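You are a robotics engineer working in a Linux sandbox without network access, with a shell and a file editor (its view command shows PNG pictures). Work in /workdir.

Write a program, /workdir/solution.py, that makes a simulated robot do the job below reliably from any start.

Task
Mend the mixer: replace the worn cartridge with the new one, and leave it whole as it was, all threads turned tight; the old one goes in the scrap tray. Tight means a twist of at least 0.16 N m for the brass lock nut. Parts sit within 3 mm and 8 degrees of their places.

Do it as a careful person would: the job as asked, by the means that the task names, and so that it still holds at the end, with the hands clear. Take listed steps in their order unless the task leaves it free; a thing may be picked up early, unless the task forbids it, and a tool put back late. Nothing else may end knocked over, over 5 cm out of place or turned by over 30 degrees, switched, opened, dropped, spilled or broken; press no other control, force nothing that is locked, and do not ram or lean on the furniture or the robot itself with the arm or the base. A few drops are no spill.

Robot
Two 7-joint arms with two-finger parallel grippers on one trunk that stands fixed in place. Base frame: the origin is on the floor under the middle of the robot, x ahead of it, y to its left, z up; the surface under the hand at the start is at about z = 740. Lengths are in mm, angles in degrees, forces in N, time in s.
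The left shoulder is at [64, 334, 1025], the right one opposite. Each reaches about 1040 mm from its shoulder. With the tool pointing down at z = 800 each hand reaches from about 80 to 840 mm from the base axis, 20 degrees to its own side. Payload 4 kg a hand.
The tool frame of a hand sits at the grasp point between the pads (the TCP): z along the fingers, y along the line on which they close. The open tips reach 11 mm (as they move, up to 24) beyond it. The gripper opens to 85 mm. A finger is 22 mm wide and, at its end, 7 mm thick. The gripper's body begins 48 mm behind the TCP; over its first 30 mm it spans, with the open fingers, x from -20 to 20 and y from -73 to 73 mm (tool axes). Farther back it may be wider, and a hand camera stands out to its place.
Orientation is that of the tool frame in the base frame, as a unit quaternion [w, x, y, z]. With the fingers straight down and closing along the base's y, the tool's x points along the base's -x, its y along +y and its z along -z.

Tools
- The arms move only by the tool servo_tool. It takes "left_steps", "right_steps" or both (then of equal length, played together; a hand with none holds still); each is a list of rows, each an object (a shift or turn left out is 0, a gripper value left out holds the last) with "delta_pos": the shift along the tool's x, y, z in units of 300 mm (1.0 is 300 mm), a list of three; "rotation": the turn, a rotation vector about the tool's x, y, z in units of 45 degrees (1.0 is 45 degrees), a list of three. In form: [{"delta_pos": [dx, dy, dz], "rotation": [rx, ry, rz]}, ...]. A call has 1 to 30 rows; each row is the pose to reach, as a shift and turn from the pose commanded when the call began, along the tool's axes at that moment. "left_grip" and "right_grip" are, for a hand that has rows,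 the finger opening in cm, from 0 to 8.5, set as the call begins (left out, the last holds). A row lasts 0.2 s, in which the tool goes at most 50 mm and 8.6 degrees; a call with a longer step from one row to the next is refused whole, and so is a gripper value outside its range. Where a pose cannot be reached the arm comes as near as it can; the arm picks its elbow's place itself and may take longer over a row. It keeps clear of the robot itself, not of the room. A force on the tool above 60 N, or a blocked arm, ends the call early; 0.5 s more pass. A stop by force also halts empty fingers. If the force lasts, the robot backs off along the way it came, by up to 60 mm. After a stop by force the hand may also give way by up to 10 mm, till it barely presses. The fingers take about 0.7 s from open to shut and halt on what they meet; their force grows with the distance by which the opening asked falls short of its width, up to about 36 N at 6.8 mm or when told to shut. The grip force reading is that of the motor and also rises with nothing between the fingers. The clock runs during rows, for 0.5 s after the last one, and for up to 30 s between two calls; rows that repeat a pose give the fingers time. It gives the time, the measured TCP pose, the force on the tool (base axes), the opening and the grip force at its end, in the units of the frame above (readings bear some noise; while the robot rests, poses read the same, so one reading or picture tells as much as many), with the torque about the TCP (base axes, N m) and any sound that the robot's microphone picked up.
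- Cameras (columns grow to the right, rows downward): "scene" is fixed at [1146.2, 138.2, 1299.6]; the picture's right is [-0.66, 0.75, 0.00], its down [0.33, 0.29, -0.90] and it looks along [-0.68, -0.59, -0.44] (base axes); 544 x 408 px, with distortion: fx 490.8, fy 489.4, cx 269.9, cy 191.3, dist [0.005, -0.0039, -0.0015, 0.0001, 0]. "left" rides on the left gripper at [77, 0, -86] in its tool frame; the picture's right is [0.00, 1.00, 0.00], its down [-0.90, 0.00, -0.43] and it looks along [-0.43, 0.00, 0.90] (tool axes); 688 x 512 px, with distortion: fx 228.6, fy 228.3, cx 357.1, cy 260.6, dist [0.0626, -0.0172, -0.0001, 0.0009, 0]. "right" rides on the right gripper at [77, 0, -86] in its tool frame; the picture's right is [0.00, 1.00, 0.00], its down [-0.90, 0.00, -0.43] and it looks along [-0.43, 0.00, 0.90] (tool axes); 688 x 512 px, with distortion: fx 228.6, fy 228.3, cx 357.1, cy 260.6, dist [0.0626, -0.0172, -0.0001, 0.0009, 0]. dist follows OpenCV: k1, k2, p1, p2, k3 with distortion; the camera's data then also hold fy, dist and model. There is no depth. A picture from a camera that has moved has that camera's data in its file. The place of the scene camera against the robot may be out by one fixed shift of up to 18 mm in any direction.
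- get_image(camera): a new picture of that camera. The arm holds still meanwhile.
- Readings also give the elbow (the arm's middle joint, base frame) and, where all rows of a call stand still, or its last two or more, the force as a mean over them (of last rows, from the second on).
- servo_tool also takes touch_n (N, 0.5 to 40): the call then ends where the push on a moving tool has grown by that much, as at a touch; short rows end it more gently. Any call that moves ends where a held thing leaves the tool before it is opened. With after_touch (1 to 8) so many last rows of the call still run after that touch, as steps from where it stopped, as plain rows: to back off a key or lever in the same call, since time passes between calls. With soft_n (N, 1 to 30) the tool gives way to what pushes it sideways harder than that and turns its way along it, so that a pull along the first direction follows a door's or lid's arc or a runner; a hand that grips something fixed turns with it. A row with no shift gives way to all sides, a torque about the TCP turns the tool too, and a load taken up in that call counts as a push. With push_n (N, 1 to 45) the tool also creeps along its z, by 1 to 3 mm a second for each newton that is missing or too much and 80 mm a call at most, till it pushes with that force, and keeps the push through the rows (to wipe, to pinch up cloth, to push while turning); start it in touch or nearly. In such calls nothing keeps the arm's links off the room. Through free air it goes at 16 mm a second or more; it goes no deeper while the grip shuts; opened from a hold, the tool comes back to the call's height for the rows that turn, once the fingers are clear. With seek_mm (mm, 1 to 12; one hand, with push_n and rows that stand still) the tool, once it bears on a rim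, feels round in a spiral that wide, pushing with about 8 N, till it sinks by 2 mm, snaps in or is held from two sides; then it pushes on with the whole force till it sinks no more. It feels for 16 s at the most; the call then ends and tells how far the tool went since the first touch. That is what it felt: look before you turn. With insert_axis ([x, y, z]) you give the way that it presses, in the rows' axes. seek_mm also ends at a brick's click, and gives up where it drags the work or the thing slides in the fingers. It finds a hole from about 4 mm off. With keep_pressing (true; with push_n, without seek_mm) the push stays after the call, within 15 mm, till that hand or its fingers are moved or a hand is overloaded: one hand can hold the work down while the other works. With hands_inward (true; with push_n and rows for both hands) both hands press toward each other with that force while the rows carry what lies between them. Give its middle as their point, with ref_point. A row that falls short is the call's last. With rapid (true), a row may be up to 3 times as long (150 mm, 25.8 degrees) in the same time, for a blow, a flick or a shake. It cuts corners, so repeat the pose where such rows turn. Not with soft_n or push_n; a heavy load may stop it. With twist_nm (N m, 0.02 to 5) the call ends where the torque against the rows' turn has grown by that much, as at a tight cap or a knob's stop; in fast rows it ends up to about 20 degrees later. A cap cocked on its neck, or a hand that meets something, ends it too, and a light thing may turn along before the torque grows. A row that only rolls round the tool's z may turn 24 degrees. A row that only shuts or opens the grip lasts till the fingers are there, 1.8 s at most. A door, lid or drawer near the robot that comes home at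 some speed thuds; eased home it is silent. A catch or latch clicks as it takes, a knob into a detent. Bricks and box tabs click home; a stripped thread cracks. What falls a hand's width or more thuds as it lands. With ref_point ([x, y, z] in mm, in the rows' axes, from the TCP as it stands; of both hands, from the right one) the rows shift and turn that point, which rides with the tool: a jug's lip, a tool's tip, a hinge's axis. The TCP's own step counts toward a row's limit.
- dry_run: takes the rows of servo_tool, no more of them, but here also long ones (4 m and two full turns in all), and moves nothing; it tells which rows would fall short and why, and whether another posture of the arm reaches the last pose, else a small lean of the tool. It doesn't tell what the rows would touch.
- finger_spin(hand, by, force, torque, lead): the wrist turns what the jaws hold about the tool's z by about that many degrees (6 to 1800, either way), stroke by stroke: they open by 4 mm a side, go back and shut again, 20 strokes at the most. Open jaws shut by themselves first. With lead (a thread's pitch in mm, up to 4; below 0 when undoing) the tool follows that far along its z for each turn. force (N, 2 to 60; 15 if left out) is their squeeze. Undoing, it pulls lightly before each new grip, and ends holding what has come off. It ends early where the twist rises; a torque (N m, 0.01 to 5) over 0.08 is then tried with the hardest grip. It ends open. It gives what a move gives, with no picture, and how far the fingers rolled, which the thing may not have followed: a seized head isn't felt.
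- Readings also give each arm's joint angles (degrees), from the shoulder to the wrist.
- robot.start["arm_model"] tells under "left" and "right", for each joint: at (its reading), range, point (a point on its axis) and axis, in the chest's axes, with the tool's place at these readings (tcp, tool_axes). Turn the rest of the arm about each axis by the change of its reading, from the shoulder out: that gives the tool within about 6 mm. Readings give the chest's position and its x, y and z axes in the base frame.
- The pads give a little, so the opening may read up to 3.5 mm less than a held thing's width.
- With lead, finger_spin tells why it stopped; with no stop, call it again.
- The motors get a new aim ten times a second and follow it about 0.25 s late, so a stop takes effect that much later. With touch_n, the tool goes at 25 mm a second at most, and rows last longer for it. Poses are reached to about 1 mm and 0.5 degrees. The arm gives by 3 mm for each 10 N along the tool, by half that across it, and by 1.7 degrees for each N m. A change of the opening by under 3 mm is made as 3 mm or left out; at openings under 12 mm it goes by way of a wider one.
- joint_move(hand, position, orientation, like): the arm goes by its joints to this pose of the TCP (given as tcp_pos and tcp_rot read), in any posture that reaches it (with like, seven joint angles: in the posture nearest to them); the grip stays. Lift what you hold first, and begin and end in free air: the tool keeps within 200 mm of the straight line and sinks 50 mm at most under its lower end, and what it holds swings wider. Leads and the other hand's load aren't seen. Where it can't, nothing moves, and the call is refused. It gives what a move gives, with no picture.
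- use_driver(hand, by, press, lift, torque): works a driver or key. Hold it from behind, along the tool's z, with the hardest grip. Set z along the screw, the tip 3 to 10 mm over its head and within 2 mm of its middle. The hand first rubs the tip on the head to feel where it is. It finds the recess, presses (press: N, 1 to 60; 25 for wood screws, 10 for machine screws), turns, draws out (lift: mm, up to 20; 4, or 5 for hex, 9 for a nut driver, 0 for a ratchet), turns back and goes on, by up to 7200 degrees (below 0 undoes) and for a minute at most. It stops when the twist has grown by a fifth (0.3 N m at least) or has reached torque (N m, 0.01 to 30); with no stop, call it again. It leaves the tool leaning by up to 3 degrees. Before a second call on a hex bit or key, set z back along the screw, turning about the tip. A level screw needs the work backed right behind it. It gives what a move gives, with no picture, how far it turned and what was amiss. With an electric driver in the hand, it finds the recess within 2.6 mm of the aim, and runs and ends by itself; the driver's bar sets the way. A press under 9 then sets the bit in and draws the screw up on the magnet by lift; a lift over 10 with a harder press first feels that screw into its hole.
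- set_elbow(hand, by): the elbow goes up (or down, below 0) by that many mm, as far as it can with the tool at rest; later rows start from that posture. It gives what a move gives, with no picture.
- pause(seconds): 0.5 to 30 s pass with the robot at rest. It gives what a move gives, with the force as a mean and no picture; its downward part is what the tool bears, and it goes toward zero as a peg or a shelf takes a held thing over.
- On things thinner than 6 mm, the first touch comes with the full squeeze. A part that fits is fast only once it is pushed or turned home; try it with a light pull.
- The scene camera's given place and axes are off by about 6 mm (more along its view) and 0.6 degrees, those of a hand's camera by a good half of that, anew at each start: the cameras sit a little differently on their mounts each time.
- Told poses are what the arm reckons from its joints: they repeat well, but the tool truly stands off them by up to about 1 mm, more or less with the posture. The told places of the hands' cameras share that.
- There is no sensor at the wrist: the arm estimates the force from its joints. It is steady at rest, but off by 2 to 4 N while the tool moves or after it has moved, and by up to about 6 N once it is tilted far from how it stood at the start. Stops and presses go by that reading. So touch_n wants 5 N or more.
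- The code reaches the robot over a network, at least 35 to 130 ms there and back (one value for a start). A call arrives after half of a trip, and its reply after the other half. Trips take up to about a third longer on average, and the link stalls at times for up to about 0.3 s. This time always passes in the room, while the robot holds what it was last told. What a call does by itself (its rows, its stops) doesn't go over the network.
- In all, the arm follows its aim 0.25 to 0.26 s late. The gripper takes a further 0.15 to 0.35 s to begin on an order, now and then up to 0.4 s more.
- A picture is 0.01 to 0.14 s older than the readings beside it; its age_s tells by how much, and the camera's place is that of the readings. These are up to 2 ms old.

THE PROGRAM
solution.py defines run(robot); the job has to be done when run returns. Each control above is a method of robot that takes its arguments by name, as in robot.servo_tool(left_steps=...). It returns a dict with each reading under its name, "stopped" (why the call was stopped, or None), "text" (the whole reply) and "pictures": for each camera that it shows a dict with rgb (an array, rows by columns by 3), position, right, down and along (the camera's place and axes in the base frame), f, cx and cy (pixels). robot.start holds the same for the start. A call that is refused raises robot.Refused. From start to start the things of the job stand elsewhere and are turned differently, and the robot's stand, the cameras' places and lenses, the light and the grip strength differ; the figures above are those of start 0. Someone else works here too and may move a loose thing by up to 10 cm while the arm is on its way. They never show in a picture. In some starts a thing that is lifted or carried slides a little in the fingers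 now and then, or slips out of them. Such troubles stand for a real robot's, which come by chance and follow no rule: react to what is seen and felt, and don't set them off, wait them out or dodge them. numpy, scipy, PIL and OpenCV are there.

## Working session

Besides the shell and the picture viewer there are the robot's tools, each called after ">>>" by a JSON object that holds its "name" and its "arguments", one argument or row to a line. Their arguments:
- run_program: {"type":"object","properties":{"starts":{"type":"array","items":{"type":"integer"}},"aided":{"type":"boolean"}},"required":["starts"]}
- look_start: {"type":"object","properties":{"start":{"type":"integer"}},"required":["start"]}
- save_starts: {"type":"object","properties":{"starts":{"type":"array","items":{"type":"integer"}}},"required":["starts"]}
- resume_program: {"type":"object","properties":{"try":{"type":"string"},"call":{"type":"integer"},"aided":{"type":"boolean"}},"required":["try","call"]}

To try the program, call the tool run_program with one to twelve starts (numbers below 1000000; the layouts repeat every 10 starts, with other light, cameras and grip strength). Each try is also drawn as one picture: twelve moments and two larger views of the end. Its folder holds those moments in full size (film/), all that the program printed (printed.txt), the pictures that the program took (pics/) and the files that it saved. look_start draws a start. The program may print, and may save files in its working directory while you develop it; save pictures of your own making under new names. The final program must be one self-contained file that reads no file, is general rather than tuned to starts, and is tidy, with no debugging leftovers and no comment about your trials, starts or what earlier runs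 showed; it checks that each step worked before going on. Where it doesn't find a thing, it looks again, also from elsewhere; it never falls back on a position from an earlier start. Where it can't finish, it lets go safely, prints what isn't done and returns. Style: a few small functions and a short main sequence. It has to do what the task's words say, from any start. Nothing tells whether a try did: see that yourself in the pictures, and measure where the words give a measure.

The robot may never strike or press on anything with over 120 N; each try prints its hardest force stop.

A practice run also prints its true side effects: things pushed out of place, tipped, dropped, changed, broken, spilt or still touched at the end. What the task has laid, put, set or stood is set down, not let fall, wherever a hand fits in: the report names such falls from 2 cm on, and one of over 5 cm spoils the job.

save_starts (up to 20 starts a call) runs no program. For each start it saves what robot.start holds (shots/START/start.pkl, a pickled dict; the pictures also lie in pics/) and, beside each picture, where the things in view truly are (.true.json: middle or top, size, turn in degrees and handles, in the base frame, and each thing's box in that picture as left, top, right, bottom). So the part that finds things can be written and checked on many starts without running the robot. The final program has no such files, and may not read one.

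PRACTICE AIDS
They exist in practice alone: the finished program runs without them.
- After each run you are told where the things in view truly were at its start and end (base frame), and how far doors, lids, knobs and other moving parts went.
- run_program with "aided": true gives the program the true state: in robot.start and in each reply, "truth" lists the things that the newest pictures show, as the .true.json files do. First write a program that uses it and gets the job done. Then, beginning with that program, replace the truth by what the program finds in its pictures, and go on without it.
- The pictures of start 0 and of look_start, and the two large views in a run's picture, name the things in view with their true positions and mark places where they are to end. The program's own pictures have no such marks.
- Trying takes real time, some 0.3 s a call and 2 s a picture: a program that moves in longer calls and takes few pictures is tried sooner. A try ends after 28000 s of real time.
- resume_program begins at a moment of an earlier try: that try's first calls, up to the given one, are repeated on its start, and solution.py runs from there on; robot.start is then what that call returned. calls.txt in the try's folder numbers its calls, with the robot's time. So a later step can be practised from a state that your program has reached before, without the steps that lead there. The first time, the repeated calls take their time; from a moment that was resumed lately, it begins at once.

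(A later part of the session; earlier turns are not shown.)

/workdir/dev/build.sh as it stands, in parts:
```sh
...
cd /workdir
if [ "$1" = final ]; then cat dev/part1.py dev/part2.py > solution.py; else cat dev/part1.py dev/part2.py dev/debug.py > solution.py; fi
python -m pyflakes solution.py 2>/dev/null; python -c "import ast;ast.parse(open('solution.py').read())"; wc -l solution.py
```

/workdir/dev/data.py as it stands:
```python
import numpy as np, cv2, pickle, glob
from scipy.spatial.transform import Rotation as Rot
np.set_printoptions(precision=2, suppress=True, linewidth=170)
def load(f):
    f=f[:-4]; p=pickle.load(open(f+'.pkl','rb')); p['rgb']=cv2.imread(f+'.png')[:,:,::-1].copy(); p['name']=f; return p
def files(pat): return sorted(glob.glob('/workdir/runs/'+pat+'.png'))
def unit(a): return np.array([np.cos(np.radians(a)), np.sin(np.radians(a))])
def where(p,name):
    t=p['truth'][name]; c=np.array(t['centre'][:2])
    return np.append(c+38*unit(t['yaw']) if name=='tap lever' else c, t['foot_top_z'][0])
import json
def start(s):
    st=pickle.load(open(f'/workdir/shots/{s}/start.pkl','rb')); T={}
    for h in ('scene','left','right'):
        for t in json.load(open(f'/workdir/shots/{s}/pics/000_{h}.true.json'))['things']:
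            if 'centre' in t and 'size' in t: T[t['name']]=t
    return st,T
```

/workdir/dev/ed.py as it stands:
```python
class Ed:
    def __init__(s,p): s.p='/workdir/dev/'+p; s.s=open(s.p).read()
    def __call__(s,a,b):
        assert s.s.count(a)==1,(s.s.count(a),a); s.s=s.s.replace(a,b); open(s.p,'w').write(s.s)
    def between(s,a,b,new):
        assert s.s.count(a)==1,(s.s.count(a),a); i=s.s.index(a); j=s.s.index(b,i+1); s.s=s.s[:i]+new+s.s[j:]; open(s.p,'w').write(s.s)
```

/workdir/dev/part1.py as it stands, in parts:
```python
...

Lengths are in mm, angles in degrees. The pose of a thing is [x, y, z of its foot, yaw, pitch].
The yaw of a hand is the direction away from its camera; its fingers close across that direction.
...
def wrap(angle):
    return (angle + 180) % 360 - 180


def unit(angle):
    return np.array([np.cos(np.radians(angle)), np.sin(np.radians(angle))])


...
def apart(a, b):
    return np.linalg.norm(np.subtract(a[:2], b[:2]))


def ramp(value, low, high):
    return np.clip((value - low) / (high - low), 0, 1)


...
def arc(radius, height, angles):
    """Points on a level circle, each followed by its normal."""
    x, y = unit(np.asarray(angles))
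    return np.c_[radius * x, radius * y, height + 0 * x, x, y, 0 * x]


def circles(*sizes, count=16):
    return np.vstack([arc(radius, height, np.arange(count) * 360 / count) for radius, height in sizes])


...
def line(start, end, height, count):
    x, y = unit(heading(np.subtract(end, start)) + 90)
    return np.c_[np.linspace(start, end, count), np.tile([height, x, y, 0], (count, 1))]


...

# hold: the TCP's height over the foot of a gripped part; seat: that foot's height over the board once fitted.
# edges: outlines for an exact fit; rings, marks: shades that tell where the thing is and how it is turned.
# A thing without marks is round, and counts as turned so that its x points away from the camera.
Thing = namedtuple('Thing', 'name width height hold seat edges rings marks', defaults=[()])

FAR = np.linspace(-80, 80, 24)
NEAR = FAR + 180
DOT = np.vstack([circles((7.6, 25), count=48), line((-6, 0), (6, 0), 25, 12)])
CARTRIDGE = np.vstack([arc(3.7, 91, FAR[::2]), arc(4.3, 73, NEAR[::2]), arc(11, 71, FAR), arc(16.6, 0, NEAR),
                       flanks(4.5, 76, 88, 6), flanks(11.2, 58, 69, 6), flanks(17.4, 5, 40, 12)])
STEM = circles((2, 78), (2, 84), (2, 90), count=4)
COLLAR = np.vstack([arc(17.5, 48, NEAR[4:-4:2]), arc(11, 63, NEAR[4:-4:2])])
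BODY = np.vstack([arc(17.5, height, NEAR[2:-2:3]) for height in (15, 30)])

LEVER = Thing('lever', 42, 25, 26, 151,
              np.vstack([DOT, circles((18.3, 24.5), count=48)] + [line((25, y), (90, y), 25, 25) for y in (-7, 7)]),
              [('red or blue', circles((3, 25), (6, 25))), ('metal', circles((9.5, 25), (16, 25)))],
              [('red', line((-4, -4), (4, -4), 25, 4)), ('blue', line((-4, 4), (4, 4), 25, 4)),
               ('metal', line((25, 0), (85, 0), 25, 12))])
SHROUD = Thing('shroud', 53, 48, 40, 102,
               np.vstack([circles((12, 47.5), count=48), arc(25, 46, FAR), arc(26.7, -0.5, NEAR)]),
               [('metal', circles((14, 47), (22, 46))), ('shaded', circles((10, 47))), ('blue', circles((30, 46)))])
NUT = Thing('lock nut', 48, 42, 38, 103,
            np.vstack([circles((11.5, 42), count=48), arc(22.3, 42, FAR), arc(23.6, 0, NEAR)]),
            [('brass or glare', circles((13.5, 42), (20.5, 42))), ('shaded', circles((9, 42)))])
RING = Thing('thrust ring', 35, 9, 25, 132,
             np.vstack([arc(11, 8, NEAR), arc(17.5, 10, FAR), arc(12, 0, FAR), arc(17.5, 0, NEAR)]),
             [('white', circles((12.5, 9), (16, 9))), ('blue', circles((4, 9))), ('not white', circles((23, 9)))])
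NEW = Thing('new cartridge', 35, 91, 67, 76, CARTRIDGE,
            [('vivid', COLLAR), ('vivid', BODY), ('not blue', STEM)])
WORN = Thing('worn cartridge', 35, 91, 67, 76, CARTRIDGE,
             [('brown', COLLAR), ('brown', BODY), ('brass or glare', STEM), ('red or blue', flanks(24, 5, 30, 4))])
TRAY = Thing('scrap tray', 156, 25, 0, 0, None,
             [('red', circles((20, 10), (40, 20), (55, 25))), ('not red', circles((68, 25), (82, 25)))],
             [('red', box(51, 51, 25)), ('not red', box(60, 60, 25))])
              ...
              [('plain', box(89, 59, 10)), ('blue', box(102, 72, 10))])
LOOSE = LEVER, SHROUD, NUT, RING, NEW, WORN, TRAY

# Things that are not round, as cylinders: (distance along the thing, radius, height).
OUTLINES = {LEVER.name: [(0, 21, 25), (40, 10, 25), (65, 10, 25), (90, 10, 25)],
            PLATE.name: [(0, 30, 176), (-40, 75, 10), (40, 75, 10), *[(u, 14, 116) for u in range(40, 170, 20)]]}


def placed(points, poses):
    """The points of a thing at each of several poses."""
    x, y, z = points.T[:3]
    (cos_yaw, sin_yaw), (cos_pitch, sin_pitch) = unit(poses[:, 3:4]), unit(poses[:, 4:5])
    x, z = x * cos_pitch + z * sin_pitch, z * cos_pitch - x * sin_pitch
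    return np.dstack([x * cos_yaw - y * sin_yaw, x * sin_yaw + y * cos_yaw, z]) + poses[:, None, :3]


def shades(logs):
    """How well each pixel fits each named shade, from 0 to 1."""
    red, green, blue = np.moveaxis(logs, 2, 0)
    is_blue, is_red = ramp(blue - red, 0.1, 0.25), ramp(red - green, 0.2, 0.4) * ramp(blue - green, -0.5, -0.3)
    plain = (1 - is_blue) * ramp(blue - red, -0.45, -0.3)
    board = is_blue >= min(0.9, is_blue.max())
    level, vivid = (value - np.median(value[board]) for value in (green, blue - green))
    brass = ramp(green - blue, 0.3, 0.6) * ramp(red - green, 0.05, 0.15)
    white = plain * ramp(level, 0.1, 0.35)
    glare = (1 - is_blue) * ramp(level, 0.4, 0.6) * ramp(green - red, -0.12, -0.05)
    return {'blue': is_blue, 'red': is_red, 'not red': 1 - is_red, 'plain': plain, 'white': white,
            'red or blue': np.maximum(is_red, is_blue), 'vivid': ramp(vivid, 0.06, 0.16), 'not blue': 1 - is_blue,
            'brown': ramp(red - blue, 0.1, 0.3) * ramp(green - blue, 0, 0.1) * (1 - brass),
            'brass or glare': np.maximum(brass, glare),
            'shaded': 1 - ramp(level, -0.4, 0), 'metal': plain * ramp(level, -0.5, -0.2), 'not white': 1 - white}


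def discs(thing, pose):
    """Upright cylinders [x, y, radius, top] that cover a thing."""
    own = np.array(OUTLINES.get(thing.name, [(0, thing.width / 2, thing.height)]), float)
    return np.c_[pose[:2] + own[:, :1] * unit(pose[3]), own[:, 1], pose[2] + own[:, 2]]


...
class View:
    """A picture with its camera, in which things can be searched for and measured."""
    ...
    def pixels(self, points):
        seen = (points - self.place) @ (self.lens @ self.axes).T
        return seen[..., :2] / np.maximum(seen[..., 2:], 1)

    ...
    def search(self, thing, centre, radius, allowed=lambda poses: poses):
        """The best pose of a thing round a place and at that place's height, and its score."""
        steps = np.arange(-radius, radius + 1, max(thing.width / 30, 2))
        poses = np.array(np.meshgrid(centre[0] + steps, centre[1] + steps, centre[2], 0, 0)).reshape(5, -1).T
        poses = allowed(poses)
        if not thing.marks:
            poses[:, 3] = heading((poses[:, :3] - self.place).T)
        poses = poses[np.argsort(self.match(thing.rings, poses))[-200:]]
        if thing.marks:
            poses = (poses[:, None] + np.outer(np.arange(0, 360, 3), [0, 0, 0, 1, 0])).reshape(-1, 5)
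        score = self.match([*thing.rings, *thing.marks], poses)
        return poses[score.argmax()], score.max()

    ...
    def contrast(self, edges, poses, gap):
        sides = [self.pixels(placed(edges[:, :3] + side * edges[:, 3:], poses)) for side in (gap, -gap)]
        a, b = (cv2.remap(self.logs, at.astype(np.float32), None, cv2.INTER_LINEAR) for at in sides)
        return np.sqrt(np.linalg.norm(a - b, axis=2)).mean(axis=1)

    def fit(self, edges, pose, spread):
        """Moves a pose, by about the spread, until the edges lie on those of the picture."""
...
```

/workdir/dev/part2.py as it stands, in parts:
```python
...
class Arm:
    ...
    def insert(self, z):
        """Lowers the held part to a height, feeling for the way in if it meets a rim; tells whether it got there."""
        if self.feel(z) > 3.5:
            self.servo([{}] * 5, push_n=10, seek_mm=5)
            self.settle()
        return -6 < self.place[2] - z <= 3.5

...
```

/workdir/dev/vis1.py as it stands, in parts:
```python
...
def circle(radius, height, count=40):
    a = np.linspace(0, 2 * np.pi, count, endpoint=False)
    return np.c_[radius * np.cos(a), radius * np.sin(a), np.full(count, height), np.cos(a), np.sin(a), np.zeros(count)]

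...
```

View /tmp/b.png

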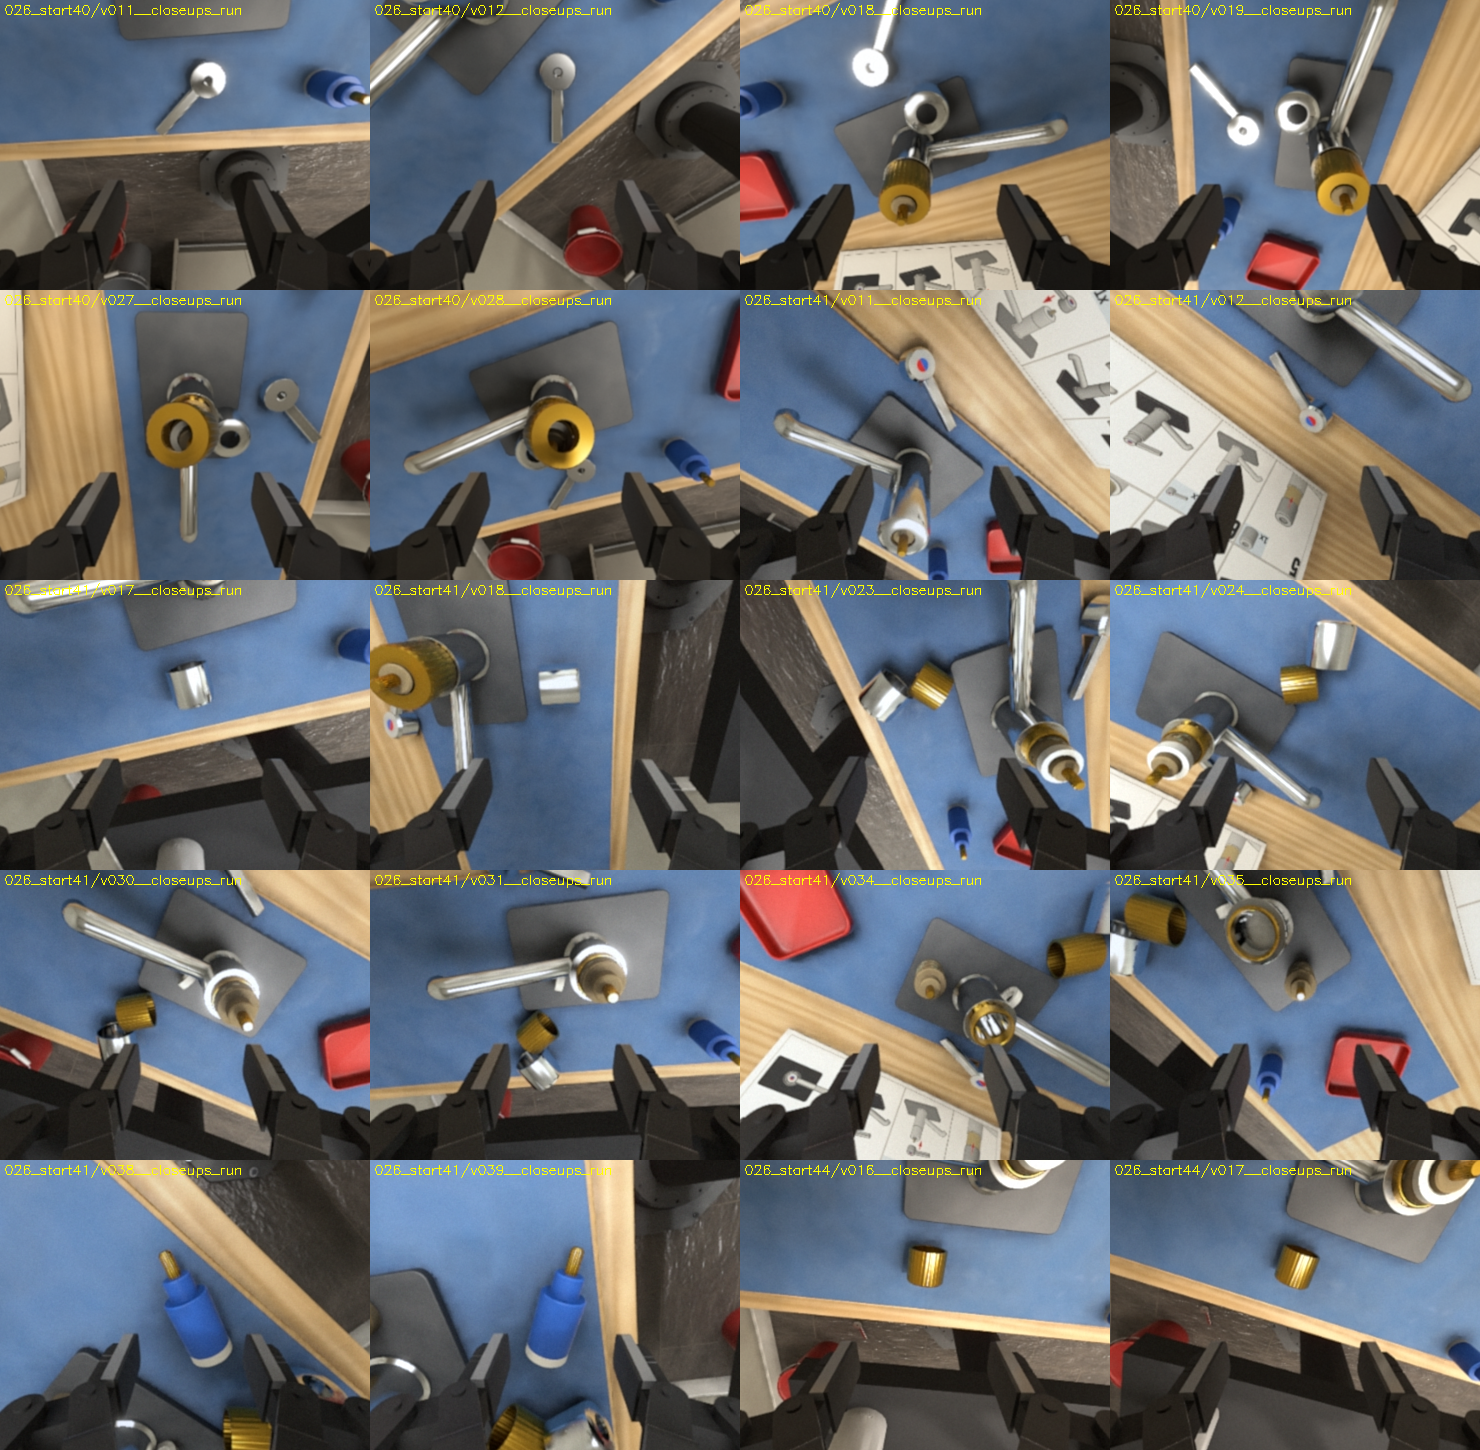

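```bash
cd /workdir/dev; cp part1.py part1_v2.py; cp part2.py part2_v2.py; python - <<'E'
from ed import Ed
e=Ed('part1.py')
e("The pose of a thing is [x, y, z of its foot, yaw, pitch].","The pose of a thing is [x, y, z of its foot, yaw].")
e.between("# hold: the TCP's height","FAR = ",'''# hold: the TCP's height over the foot of a gripped part; seat: that foot's height over the board once fitted.
# edges: outlines for an exact fit; rings, marks: shades that tell where the thing is and how it is turned.
# A thing without marks is round, and counts as turned so that its x points away from the camera.
Thing = namedtuple('Thing', 'name width height hold seat edges rings marks fallen', defaults=[(), False])


def lying(part, grip, *sections):
    """A round part on its side, its top toward x, its pose under the grip; sections: (radius, from, to, shade)."""
    axis, (across, up), edges, marks = part.width / 2, unit(np.linspace(15, 165, 16)), [], []
    for radius, low, high, shade in sections:
        low, high = low - grip, high - grip
        strips = [line((low + 3, radius * y), (high - 3, radius * y), axis + radius * z, 10)
                  for y, z in unit(np.array([8, 172, 60, 90, 120])).T]
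        edges += strips + [np.c_[x + 0 * up, radius * across, axis + radius * up, 1 + 0 * up, 0 * up, 0 * up] for x in (low, high)]
        marks.append((shade, np.vstack(strips[2:])))
    _, low, high, shade = sections[0]
    beside = [line((low - grip, y), (high - grip, y), axis, 10) for y in (-axis - 6, axis + 6)]
    beyond = [line((x, -axis), (x, axis), axis, 10) for x in (-grip - 10, part.height - grip + 10)]
    rings = [(shade, circles((min(axis, high - low) / 2, 1.9 * axis))), ('not ' + shade, circles((axis + 18, axis)))]
    return part._replace(height=part.width, hold=28, edges=np.vstack(edges), rings=rings, fallen=True,
                         marks=marks + [('not ' + shade, np.vstack(beside + beyond))])


def upturned(part, shade):
    """A cup-shaped part with its mouth up."""
    radius, top = part.width / 2, part.height
    edges = np.vstack([circles((radius - 3, top), count=48), arc(radius, top, FAR), arc(11.5, 3, FAR)])
    rings = [(shade, circles((radius - 1.5, top))), ('not ' + shade, arc(radius + 5, top, FAR))]
    return part._replace(hold=28, edges=edges, rings=rings, fallen=True)


''')
e("LOOSE = LEVER, SHROUD, NUT, RING, NEW, WORN, TRAY\n","""LOOSE = LEVER, SHROUD, NUT, RING, NEW, WORN, TRAY
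FALLEN = [lying(NEW, 30, (17.4, 0, 56, 'vivid'), (11.2, 56, 71, 'vivid'), (4.5, 71, 91, 'not blue')),
          lying(WORN, 30, (17.4, 0, 56, 'brown'), (11.2, 56, 71, 'brown'), (4.5, 71, 91, 'brass')),
          lying(NUT, 21, (23.5, 0, 42, 'brass')), upturned(NUT, 'brass'), lying(RING, 4.5, (17.5, 0, 9, 'white')),
          lying(SHROUD, 24, (26.5, 0, 48, 'metal')), upturned(SHROUD, 'metal')]
""")
e.s=e.s.replace("'brass or glare'","'brass'")
e.between("    (cos_yaw, sin_yaw), (cos_pitch","\n\ndef shades",'''    cos, sin = unit(poses[:, 3:])
    return np.dstack([x * cos - y * sin, x * sin + y * cos, z + 0 * cos]) + poses[:, None, :3]
''')
e.between("    white = plain","\n\ndef discs",'''    glare = (1 - is_blue) * np.maximum(ramp(level, 0.4, 0.6), ramp(green, 5.35, 5.5)) * ramp(green - red, -0.12, -0.05)
    named = {'blue': is_blue, 'red': is_red, 'red or blue': np.maximum(is_red, is_blue), 'vivid': ramp(vivid, 0.06, 0.16),
             'brass': np.maximum(brass, glare), 'brown': ramp(red - blue, 0.1, 0.3) * ramp(green - blue, 0, 0.1) * (1 - brass),
             'plain': plain, 'white': plain * ramp(level, 0.1, 0.35), 'metal': plain * ramp(level, -0.5, -0.2),
             'shaded': 1 - ramp(level, -0.4, 0)}
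    return named | {'not ' + name: 1 - shade for name, shade in named.items()}
''')
e("centre[1] + steps, centre[2], 0, 0)).reshape(5, -1).T\n        poses = allowed","centre[1] + steps, centre[2], 0)).reshape(4, -1).T\n        poses = allowed")
e("[0, 0, 0, 1, 0])).reshape(-1, 5)","[0, 0, 0, 1])).reshape(-1, 4)")
e("centre[2], 0, 0)).reshape(5, -1).T\n        blue","centre[2], 0)).reshape(4, -1).T\n        blue")
E
python --version
cat > t12.py <<'E'
import sys,time,os; sys.path.insert(0,'/workdir/dev')
from data import *; from part1 import *
from multiprocessing import Pool
N={'chrome shroud':SHROUD,'brass lock nut':NUT,'thrust ring':RING,'new cartridge':NEW,'worn cartridge':WORN}
ONLY=os.environ.get('ONLY','')
def job(f):
    p=load(f); v=None; out=[]; T=p['truth']
    if 'mixer tap body' not in T: return out
    b=T['mixer tap body']; tap=np.array(b['centre'][:2])+37*unit(b['yaw']); d=b['yaw']+180
    for n,t in N.items():
        if ONLY not in n or n not in T: continue
        c=np.array(T[n]['centre'],float); tilt=T[n]['tilt']
        if not 765<c[2]<812 and not (t is RING and 752<c[2]<785): continue
        if min(abs(tilt-a) for a in (0,90,180))>4: continue
        top=c[2]+(t.width if tilt==90 else t.height)/2
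        if not(apart(c,p['tcp'])<(45 if tilt else 15) and 28<p['tcp'][2]-top<(220 if tilt else 60)): continue
        if p['opening']<t.width+10: continue
        v=v or View(p); g=round(c[2]-(t.width if tilt==90 else t.height)/2); g=751 if g<756 else 761
        def allowed(P):
            uv=(P[:,:2]-tap)@np.c_[unit(d),unit(d+90)]
            return P[np.all([np.linalg.norm(P[:,:2]-w[:2],axis=1)>30 for w in [tap]+[where(p,m) for m in T if m!=n and m in [*N,'tap lever']]]+[uv[:,0]>-440,uv[:,0]<500,uv[:,1]>-153,uv[:,1]<243],axis=0)]
        r=[]
        for form in [t]+[x for x in FALLEN if x.name==t.name]:
            pose,s=v.search(form,[*c[:2],g],100,allowed)
            fits=np.array([v.fit(form.edges,pose+[0,0,0,a],[3,3,0,15*bool(form.marks)]) for a in ((0,60,120) if form.marks and len(form.marks)<3 else (0,))])
            cs=v.contrast(form.edges,fits,1); fit=fits[cs.argmax()]
            r.append((form,pose,s,fit,cs.max()))
        out.append((n,tilt,f,c,T[n]['yaw'],p['tcp'][2]-top,r))
    return out
if __name__=='__main__':
    F=[f for pat in sys.argv[1:] for f in files(pat+'/v*') if any(k in f for k in('locate','closeups','_views'))]
    with Pool(2) as P: R=sum(P.map(job,F),[])
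    pickle.dump([(a,b,c,d,e,f,[(x[0].height,*x[1:]) for x in r]) for a,b,c,d,e,f,r in R],open('/tmp/R.pkl','wb'))
    for n in N:
        S=[x for x in R if x[0]==n and (x[1]<5 or n=='thrust ring' and x[1]>175)]
        if S:
            print('##',n,'standing',len(S))
            for k in range(len(S[0][6])): print('   form',k,'score',np.percentile([x[6][k][2] for x in S],[0,10,50,90,100]),'c',np.percentile([x[6][k][4] for x in S],[0,10,50,90,100]),'c-c0',np.percentile([x[6][k][4]-x[6][0][4] for x in S],[50,90,100]))
        for x in R:
            if x[0]==n and not any(x is y for y in S):
                print(f'{x[2][14:31]:18s} t{x[1]:3.0f} h{x[5]:4.0f}',' | '.join(f"s{s:.2f} c{c:.2f} d{apart(fit,x[3]):3.0f}"+(f" y{wrap(2*(pose[3]-x[4]-90))/2:4.0f}{wrap(2*(fit[3]-x[4]-90))/2:4.0f}" if form.marks else '') for form,pose,s,fit,c in x[6]))
E
time python t12.py '02[567]*'
```

```text
Python 3.13.15
## chrome shroud standing 29
   form 0 score [0.8  0.9  0.95 0.98 0.98] c [0.69 0.72 0.82 0.88 0.91] c-c0 [0. 0. 0.]
   form 1 score [0.78 0.82 0.86 0.88 0.9 ] c [0.35 0.4  0.44 0.47 0.53] c-c0 [-0.37 -0.28 -0.24]
   form 2 score [0.66 0.71 0.76 0.93 0.98] c [0.39 0.46 0.49 0.55 0.57] c-c0 [-0.31 -0.19 -0.19]
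026_start41/v017_  t 90 h 174 s0.64 c0.46 d120 | s1.00 c0.45 d  5 y   0  -3 | s0.81 c0.29 d 99
026_start41/v018_  t 90 h 174 s0.55 c0.44 d127 | s1.00 c0.43 d  6 y   0  -1 | s0.76 c0.38 d  2
026_start53/v013_  t 90 h 173 s0.55 c0.40 d 17 | s1.00 c0.45 d  6 y   6  -3 | s0.78 c0.21 d 95
026_start53/v014_  t 90 h 173 s0.60 c0.20 d102 | s1.00 c0.46 d  4 y   0   0 | s0.81 c0.38 d  2
027_start51/v013_  t 90 h  44 s0.64 c0.39 d 33 | s0.96 c0.49 d  4 y   2   4 | s0.68 c0.45 d  4
027_start51/v014_  t 90 h  44 s0.61 c0.49 d 34 | s0.93 c0.40 d  7 y -16   6 | s0.78 c0.30 d121
027_start51/v015_  t 90 h  44 s0.60 c0.42 d 21 | s0.95 c0.43 d  5 y  -1   2 | s0.74 c0.48 d136
027_start51/v016_  t 90 h  44 s0.56 c0.40 d 43 | s0.92 c0.41 d  6 y -13  -5 | s0.78 c0.41 d  2
027_start51/v017_  t 90 h  44 s0.58 c0.36 d 32 | s0.98 c0.48 d  4 y  -1  -3 | s0.71 c0.45 d 10
027_start51/v019_  t180 h  49 s0.68 c0.61 d  1 | s0.88 c0.43 d103 y -79  83 | s0.82 c0.76 d  3
027_start51/v020_  t180 h  50 s0.72 c0.65 d  4 | s0.83 c0.53 d138 y  65 -39 | s0.98 c0.80 d  3
027_start51/v022_  t 90 h  45 s0.69 c0.35 d 11 | s0.93 c0.42 d  1 y -15  -1 | s0.71 c0.45 d  2
027_start51/v023_  t 90 h  45 s0.58 c0.31 d 30 | s0.92 c0.34 d  3 y -18  -3 | s0.79 c0.31 d120
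027_start51/v024_  t 90 h  45 s0.59 c0.43 d 38 | s0.96 c0.46 d  6 y   0   2 | s0.71 c0.41 d  5
027_start51/v025_  t 90 h  45 s0.60 c0.39 d 36 | s0.92 c0.43 d 11 y  12   2 | s0.74 c0.41 d  4
027_start51/v026_  t 90 h  44 s0.64 c0.37 d  8 | s0.98 c0.47 d  2 y  -3  -3 | s0.71 c0.42 d  9
## brass lock nut standing 30
   form 0 score [0.21 0.96 1.   1.   1.  ] c [0.35 0.82 0.97 1.08 1.17] c-c0 [0. 0. 0.]
   form 1 score [0.33 0.91 0.92 0.96 0.97] c [0.39 0.49 0.52 0.55 0.58] c-c0 [-0.45 -0.31  0.04]
   form 2 score [0.26 0.69 0.89 0.99 1.  ] c [0.34 0.51 0.6  0.68 0.77] c-c0 [-0.39 -0.22 -0.02]
026_start41/v023_  t 90 h 181 s0.63 c0.40 d 30 | s0.97 c0.56 d 10 y   1   1 | s0.75 c0.52 d 11
026_start41/v024_  t 90 h 180 s0.63 c0.45 d 15 | s0.99 c0.59 d  5 y   4   1 | s0.73 c0.50 d  5
026_start44/v016_  t 90 h 178 s0.58 c0.48 d 20 | s0.99 c0.65 d  7 y   1   0 | s0.85 c0.56 d  4
026_start44/v017_  t 90 h 179 s0.57 c0.48 d 20 | s1.00 c0.65 d  6 y -20  -0 | s0.88 c0.53 d  7
026_start45/v019_  t 90 h 179 s0.59 c0.48 d 16 | s0.96 c0.62 d  2 y   5  -1 | s0.71 c0.59 d  6
026_start45/v020_  t 90 h 179 s0.58 c0.45 d 10 | s0.97 c0.62 d  4 y -13  -3 | s0.73 c0.57 d  4
026_start52/v026_  t 90 h 179 s0.71 c0.43 d  7 | s0.99 c0.57 d  1 y  18  -1 | s0.81 c0.50 d  4
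026_start52/v027_  t 90 h 178 s0.65 c0.44 d 13 | s0.99 c0.58 d  2 y   0  -1 | s0.78 c0.50 d  2
027_start51/v032_  t 90 h  45 s0.72 c0.45 d  3 | s0.96 c0.58 d  1 y -18  -2 | s0.78 c0.58 d  2
027_start51/v033_  t 90 h  45 s0.80 c0.39 d  2 | s0.94 c0.48 d  3 y -15  -0 | s0.74 c0.57 d  3
027_start51/v034_  t 90 h  44 s0.65 c0.47 d 31 | s0.95 c0.67 d  3 y  15  -0 | s0.79 c0.58 d  1
027_start51/v035_  t 90 h  44 s0.75 c0.53 d 32 | s0.93 c0.48 d 23 y  15 -15 | s0.77 c0.58 d  2
027_start51/v036_  t 90 h  44 s0.75 c0.45 d  5 | s1.00 c0.59 d  3 y  -3   1 | s0.74 c0.51 d  6
027_start51/v038_  t180 h  51 s0.90 c0.52 d  1 | s0.97 c0.55 d  3 y  -8 -28 | s0.71 c0.80 d  2
027_start51/v039_  t180 h  50 s0.94 c0.59 d  5 | s0.97 c0.63 d  2 y  34 -31 | s0.84 c0.95 d  3
027_start51/v041_  t 90 h  44 s0.79 c0.35 d 15 | s0.96 c0.50 d  1 y -12  -1 | s0.79 c0.50 d  1
027_start51/v042_  t 90 h  44 s0.82 c0.46 d 31 | s0.94 c0.45 d  4 y  -9   2 | s0.78 c0.52 d  2
027_start51/v043_  t 90 h  44 s0.60 c0.48 d 15 | s0.96 c0.67 d  4 y   0   0 | s0.76 c0.56 d  2
027_start51/v044_  t 90 h  44 s0.65 c0.49 d 29 | s0.92 c0.62 d  4 y   0   1 | s0.74 c0.59 d  2
027_start51/v045_  t 90 h  44 s0.83 c0.41 d  6 | s1.00 c0.56 d  4 y  -3  -2 | s0.75 c0.50 d  7
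## thrust ring standing 26
   form 0 score [0.84 0.89 0.96 1.   1.  ] c [0.86 0.88 0.95 1.   1.03] c-c0 [0. 0. 0.]
   form 1 score [0.79 0.8  0.87 0.95 0.96] c [0.43 0.47 0.62 0.72 0.89] c-c0 [-0.33 -0.17 -0.03]
026_start41/v030_  t 90 h 181 s0.66 c0.36 d100 | s0.91 c0.54 d 16 y -28  44
026_start41/v031_  t 90 h 181 s0.66 c0.38 d 97 | s0.92 c0.54 d 12 y -28 -10
026_start46/v034_  t 90 h  56 s0.67 c0.44 d 21 | s1.00 c0.72 d  3 y  10  -3
026_start46/v035_  t 90 h  57 s0.70 c0.41 d 15 | s0.99 c0.64 d  3 y  -8  -3
026_start46/v056_  t 90 h 102 s0.65 c0.44 d  5 | s0.97 c0.58 d  2 y  10   1
026_start46/v058_  t 90 h 192 s0.70 c0.37 d  5 | s1.00 c0.56 d  6 y -14 -42
026_start46/v059_  t 90 h 192 s0.71 c0.51 d 74 | s1.00 c0.59 d 12 y -14  33
## new cartridge standing 23
   form 0 score [0.9  0.95 0.98 1.   1.  ] c [0.58 0.59 0.65 0.7  0.74] c-c0 [0. 0. 0.]
   form 1 score [0.61 0.68 0.79 0.85 0.88] c [0.36 0.37 0.39 0.48 0.5 ] c-c0 [-0.24 -0.2  -0.17]
026_start41/v038_  t 90 h  54 s0.65 c0.45 d 12 | s0.96 c0.51 d 13 y  -2  -1
026_start41/v039_  t 90 h  54 s0.72 c0.42 d  4 | s0.96 c0.50 d 10 y   1  -1
026_start46/v058_  t 90 h 192 s0.80 c0.44 d  3 | s0.94 c0.52 d 17 y  -3   1
026_start46/v059_  t 90 h 192 s0.72 c0.40 d 21 | s0.95 c0.52 d 18 y   0   4
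026_start52/v038_  t 90 h  51 s0.91 c0.35 d 14 | s0.97 c0.48 d 15 y   1   2
026_start52/v039_  t 90 h  50 s0.96 c0.41 d  6 | s0.95 c0.48 d  6 y  -2  -1
026_start53/v048_  t 90 h  56 s0.57 c0.45 d 26 | s0.96 c0.49 d 14 y  -3  -0
026_start53/v049_  t 90 h  57 s0.69 c0.41 d 22 | s0.95 c0.48 d 14 y  -3  -1
## worn cartridge standing 13
   form 0 score [0.84 0.93 0.99 1.   1.  ] c [0.55 0.57 0.63 0.69 0.7 ] c-c0 [0. 0. 0.]
   form 1 score [0.66 0.69 0.79 0.84 0.87] c [0.26 0.3  0.46 0.48 0.57] c-c0 [-0.22 -0.08 -0.01]
025_start42/v021_  t 90 h 100 s0.75 c0.53 d  3 | s0.90 c0.63 d 16 y  -3  -0
025_start42/v022_  t 90 h 100 s0.77 c0.51 d  2 | s0.90 c0.60 d 18 y  -3  -1
025_start42/v023_  t 90 h 100 s0.75 c0.55 d  3 | s0.89 c0.63 d 16 y  -3  -0
025_start42/v024_  t 90 h 100 s0.74 c0.53 d  4 | s0.89 c0.62 d 16 y   0  -1
025_start42/v025_  t 90 h 100 s0.73 c0.53 d  3 | s0.90 c0.64 d 16 y  -3  -0
026_start44/v024_  t 90 h  52 s0.47 c0.44 d 87 | s0.93 c0.49 d 17 y   2   0
026_start44/v025_  t 90 h  52 s0.49 c0.37 d 75 | s0.92 c0.51 d 17 y  -1   1
026_start45/v027_  t 90 h 179 s0.43 c0.54 d 26 | s0.91 c0.54 d 16 y  -2   5
026_start45/v028_  t 90 h 179 s0.42 c0.42 d 17 | s0.92 c0.52 d 17 y   7   4
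026_start52/v034_  t 90 h  52 s0.43 c0.52 d 39 | s0.84 c0.55 d 16 y   5   1
026_start52/v035_  t 90 h  52 s0.55 c0.59 d110 | s0.81 c0.55 d 17 y   5   1
026_start53/v044_  t 90 h 179 s0.63 c0.39 d 17 | s0.90 c0.45 d 14 y  -4  -1
026_start53/v045_  t 90 h 178 s0.43 c0.53 d  7 | s0.92 c0.54 d 17 y  -1  -1
real	3m19.891s
user	5m24.231s
sys	0m23.101s
```

```bash
cd /workdir/dev; cat > t13.py <<'E'
import sys; sys.path.insert(0,'/workdir/dev')
from data import *; from part1 import *
N={'chrome shroud':SHROUD,'brass lock nut':NUT,'thrust ring':RING,'new cartridge':NEW,'worn cartridge':WORN}
R=pickle.load(open('/tmp/R.pkl','rb'))
for n in N:
    S=[x for x in R if x[0]==n and x[1]<5]
    m=sorted([(x[6][0][2]+x[6][0][4]-max(y[2]+y[4] for y in x[6][1:]),x[2][14:]) for x in S]); print(n,[(round(float(a),2),b) for a,b in m[:3]])
ims=[]
sel=[x for x in R if any(k in x[2] for k in ('027_start51/v019','027_start51/v020','027_start51/v038','027_start51/v035','026_start52/v039','026_start52/v035','026_start46/v034','026_start41/v017'))and x[1]>5]+[x for x in R if x[0]=='brass lock nut' and x[1]<5 and x[6][0][2]<0.7]
for x in sel:
    v=View(load(x[2])); im=np.clip(np.exp(v.logs)-15,0,255).astype(np.uint8)[:,:,::-1].copy(); im=cv2.resize(im,None,fx=2,fy=2)
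    t=N[x[0]]
    for form,y,col in zip([t]+[f for f in FALLEN if f.name==t.name],x[6],[(0,0,255),(0,255,0),(255,0,255)]):
        if form is t: continue
        for u in v.pixels(placed(form.edges,y[3][None]))[0]: cv2.circle(im,tuple((u*2+.5).round().astype(int)),1,col,-1)
    ims.append(im[200:800,400:1000])
while len(ims)%4: ims.append(0*ims[0])
cv2.imwrite('/tmp/a.png',cv2.resize(np.vstack([np.hstack(ims[i:i+4]) for i in range(0,len(ims),4)]),None,fx=.7,fy=.7,interpolation=cv2.INTER_AREA))
E
python t13.py
```

```text
chrome shroud [(0.25, '025_start39/v015_locate_park.png'), (0.26, '025_start39/v014_locate_pick.png'), (0.27, '026_start46/v016_locate_pick.png')]
brass lock nut [(-0.16, '026_start53/v021_locate_pick.png'), (0.35, '025_start42/v014_locate_park.png'), (0.36, '025_start32/v027_locate_pick.png')]
thrust ring [(0.12, '025_start32/v024_locate_pick.png'), (0.13, '025_start42/v016_locate_park.png'), (0.18, '025_start39/v019_locate_park.png')]
new cartridge [(0.34, '026_start44/v026_locate_pick.png'), (0.35, '025_start33/v029_locate_pick.png'), (0.36, '026_start45/v031_locate_pick.png')]
worn cartridge [(0.17, '025_start38/v020_locate_scrap.png'), (0.24, '025_start37/v019_locate_pick.png'), (0.28, '025_start37/v018_locate_park.png')]
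```

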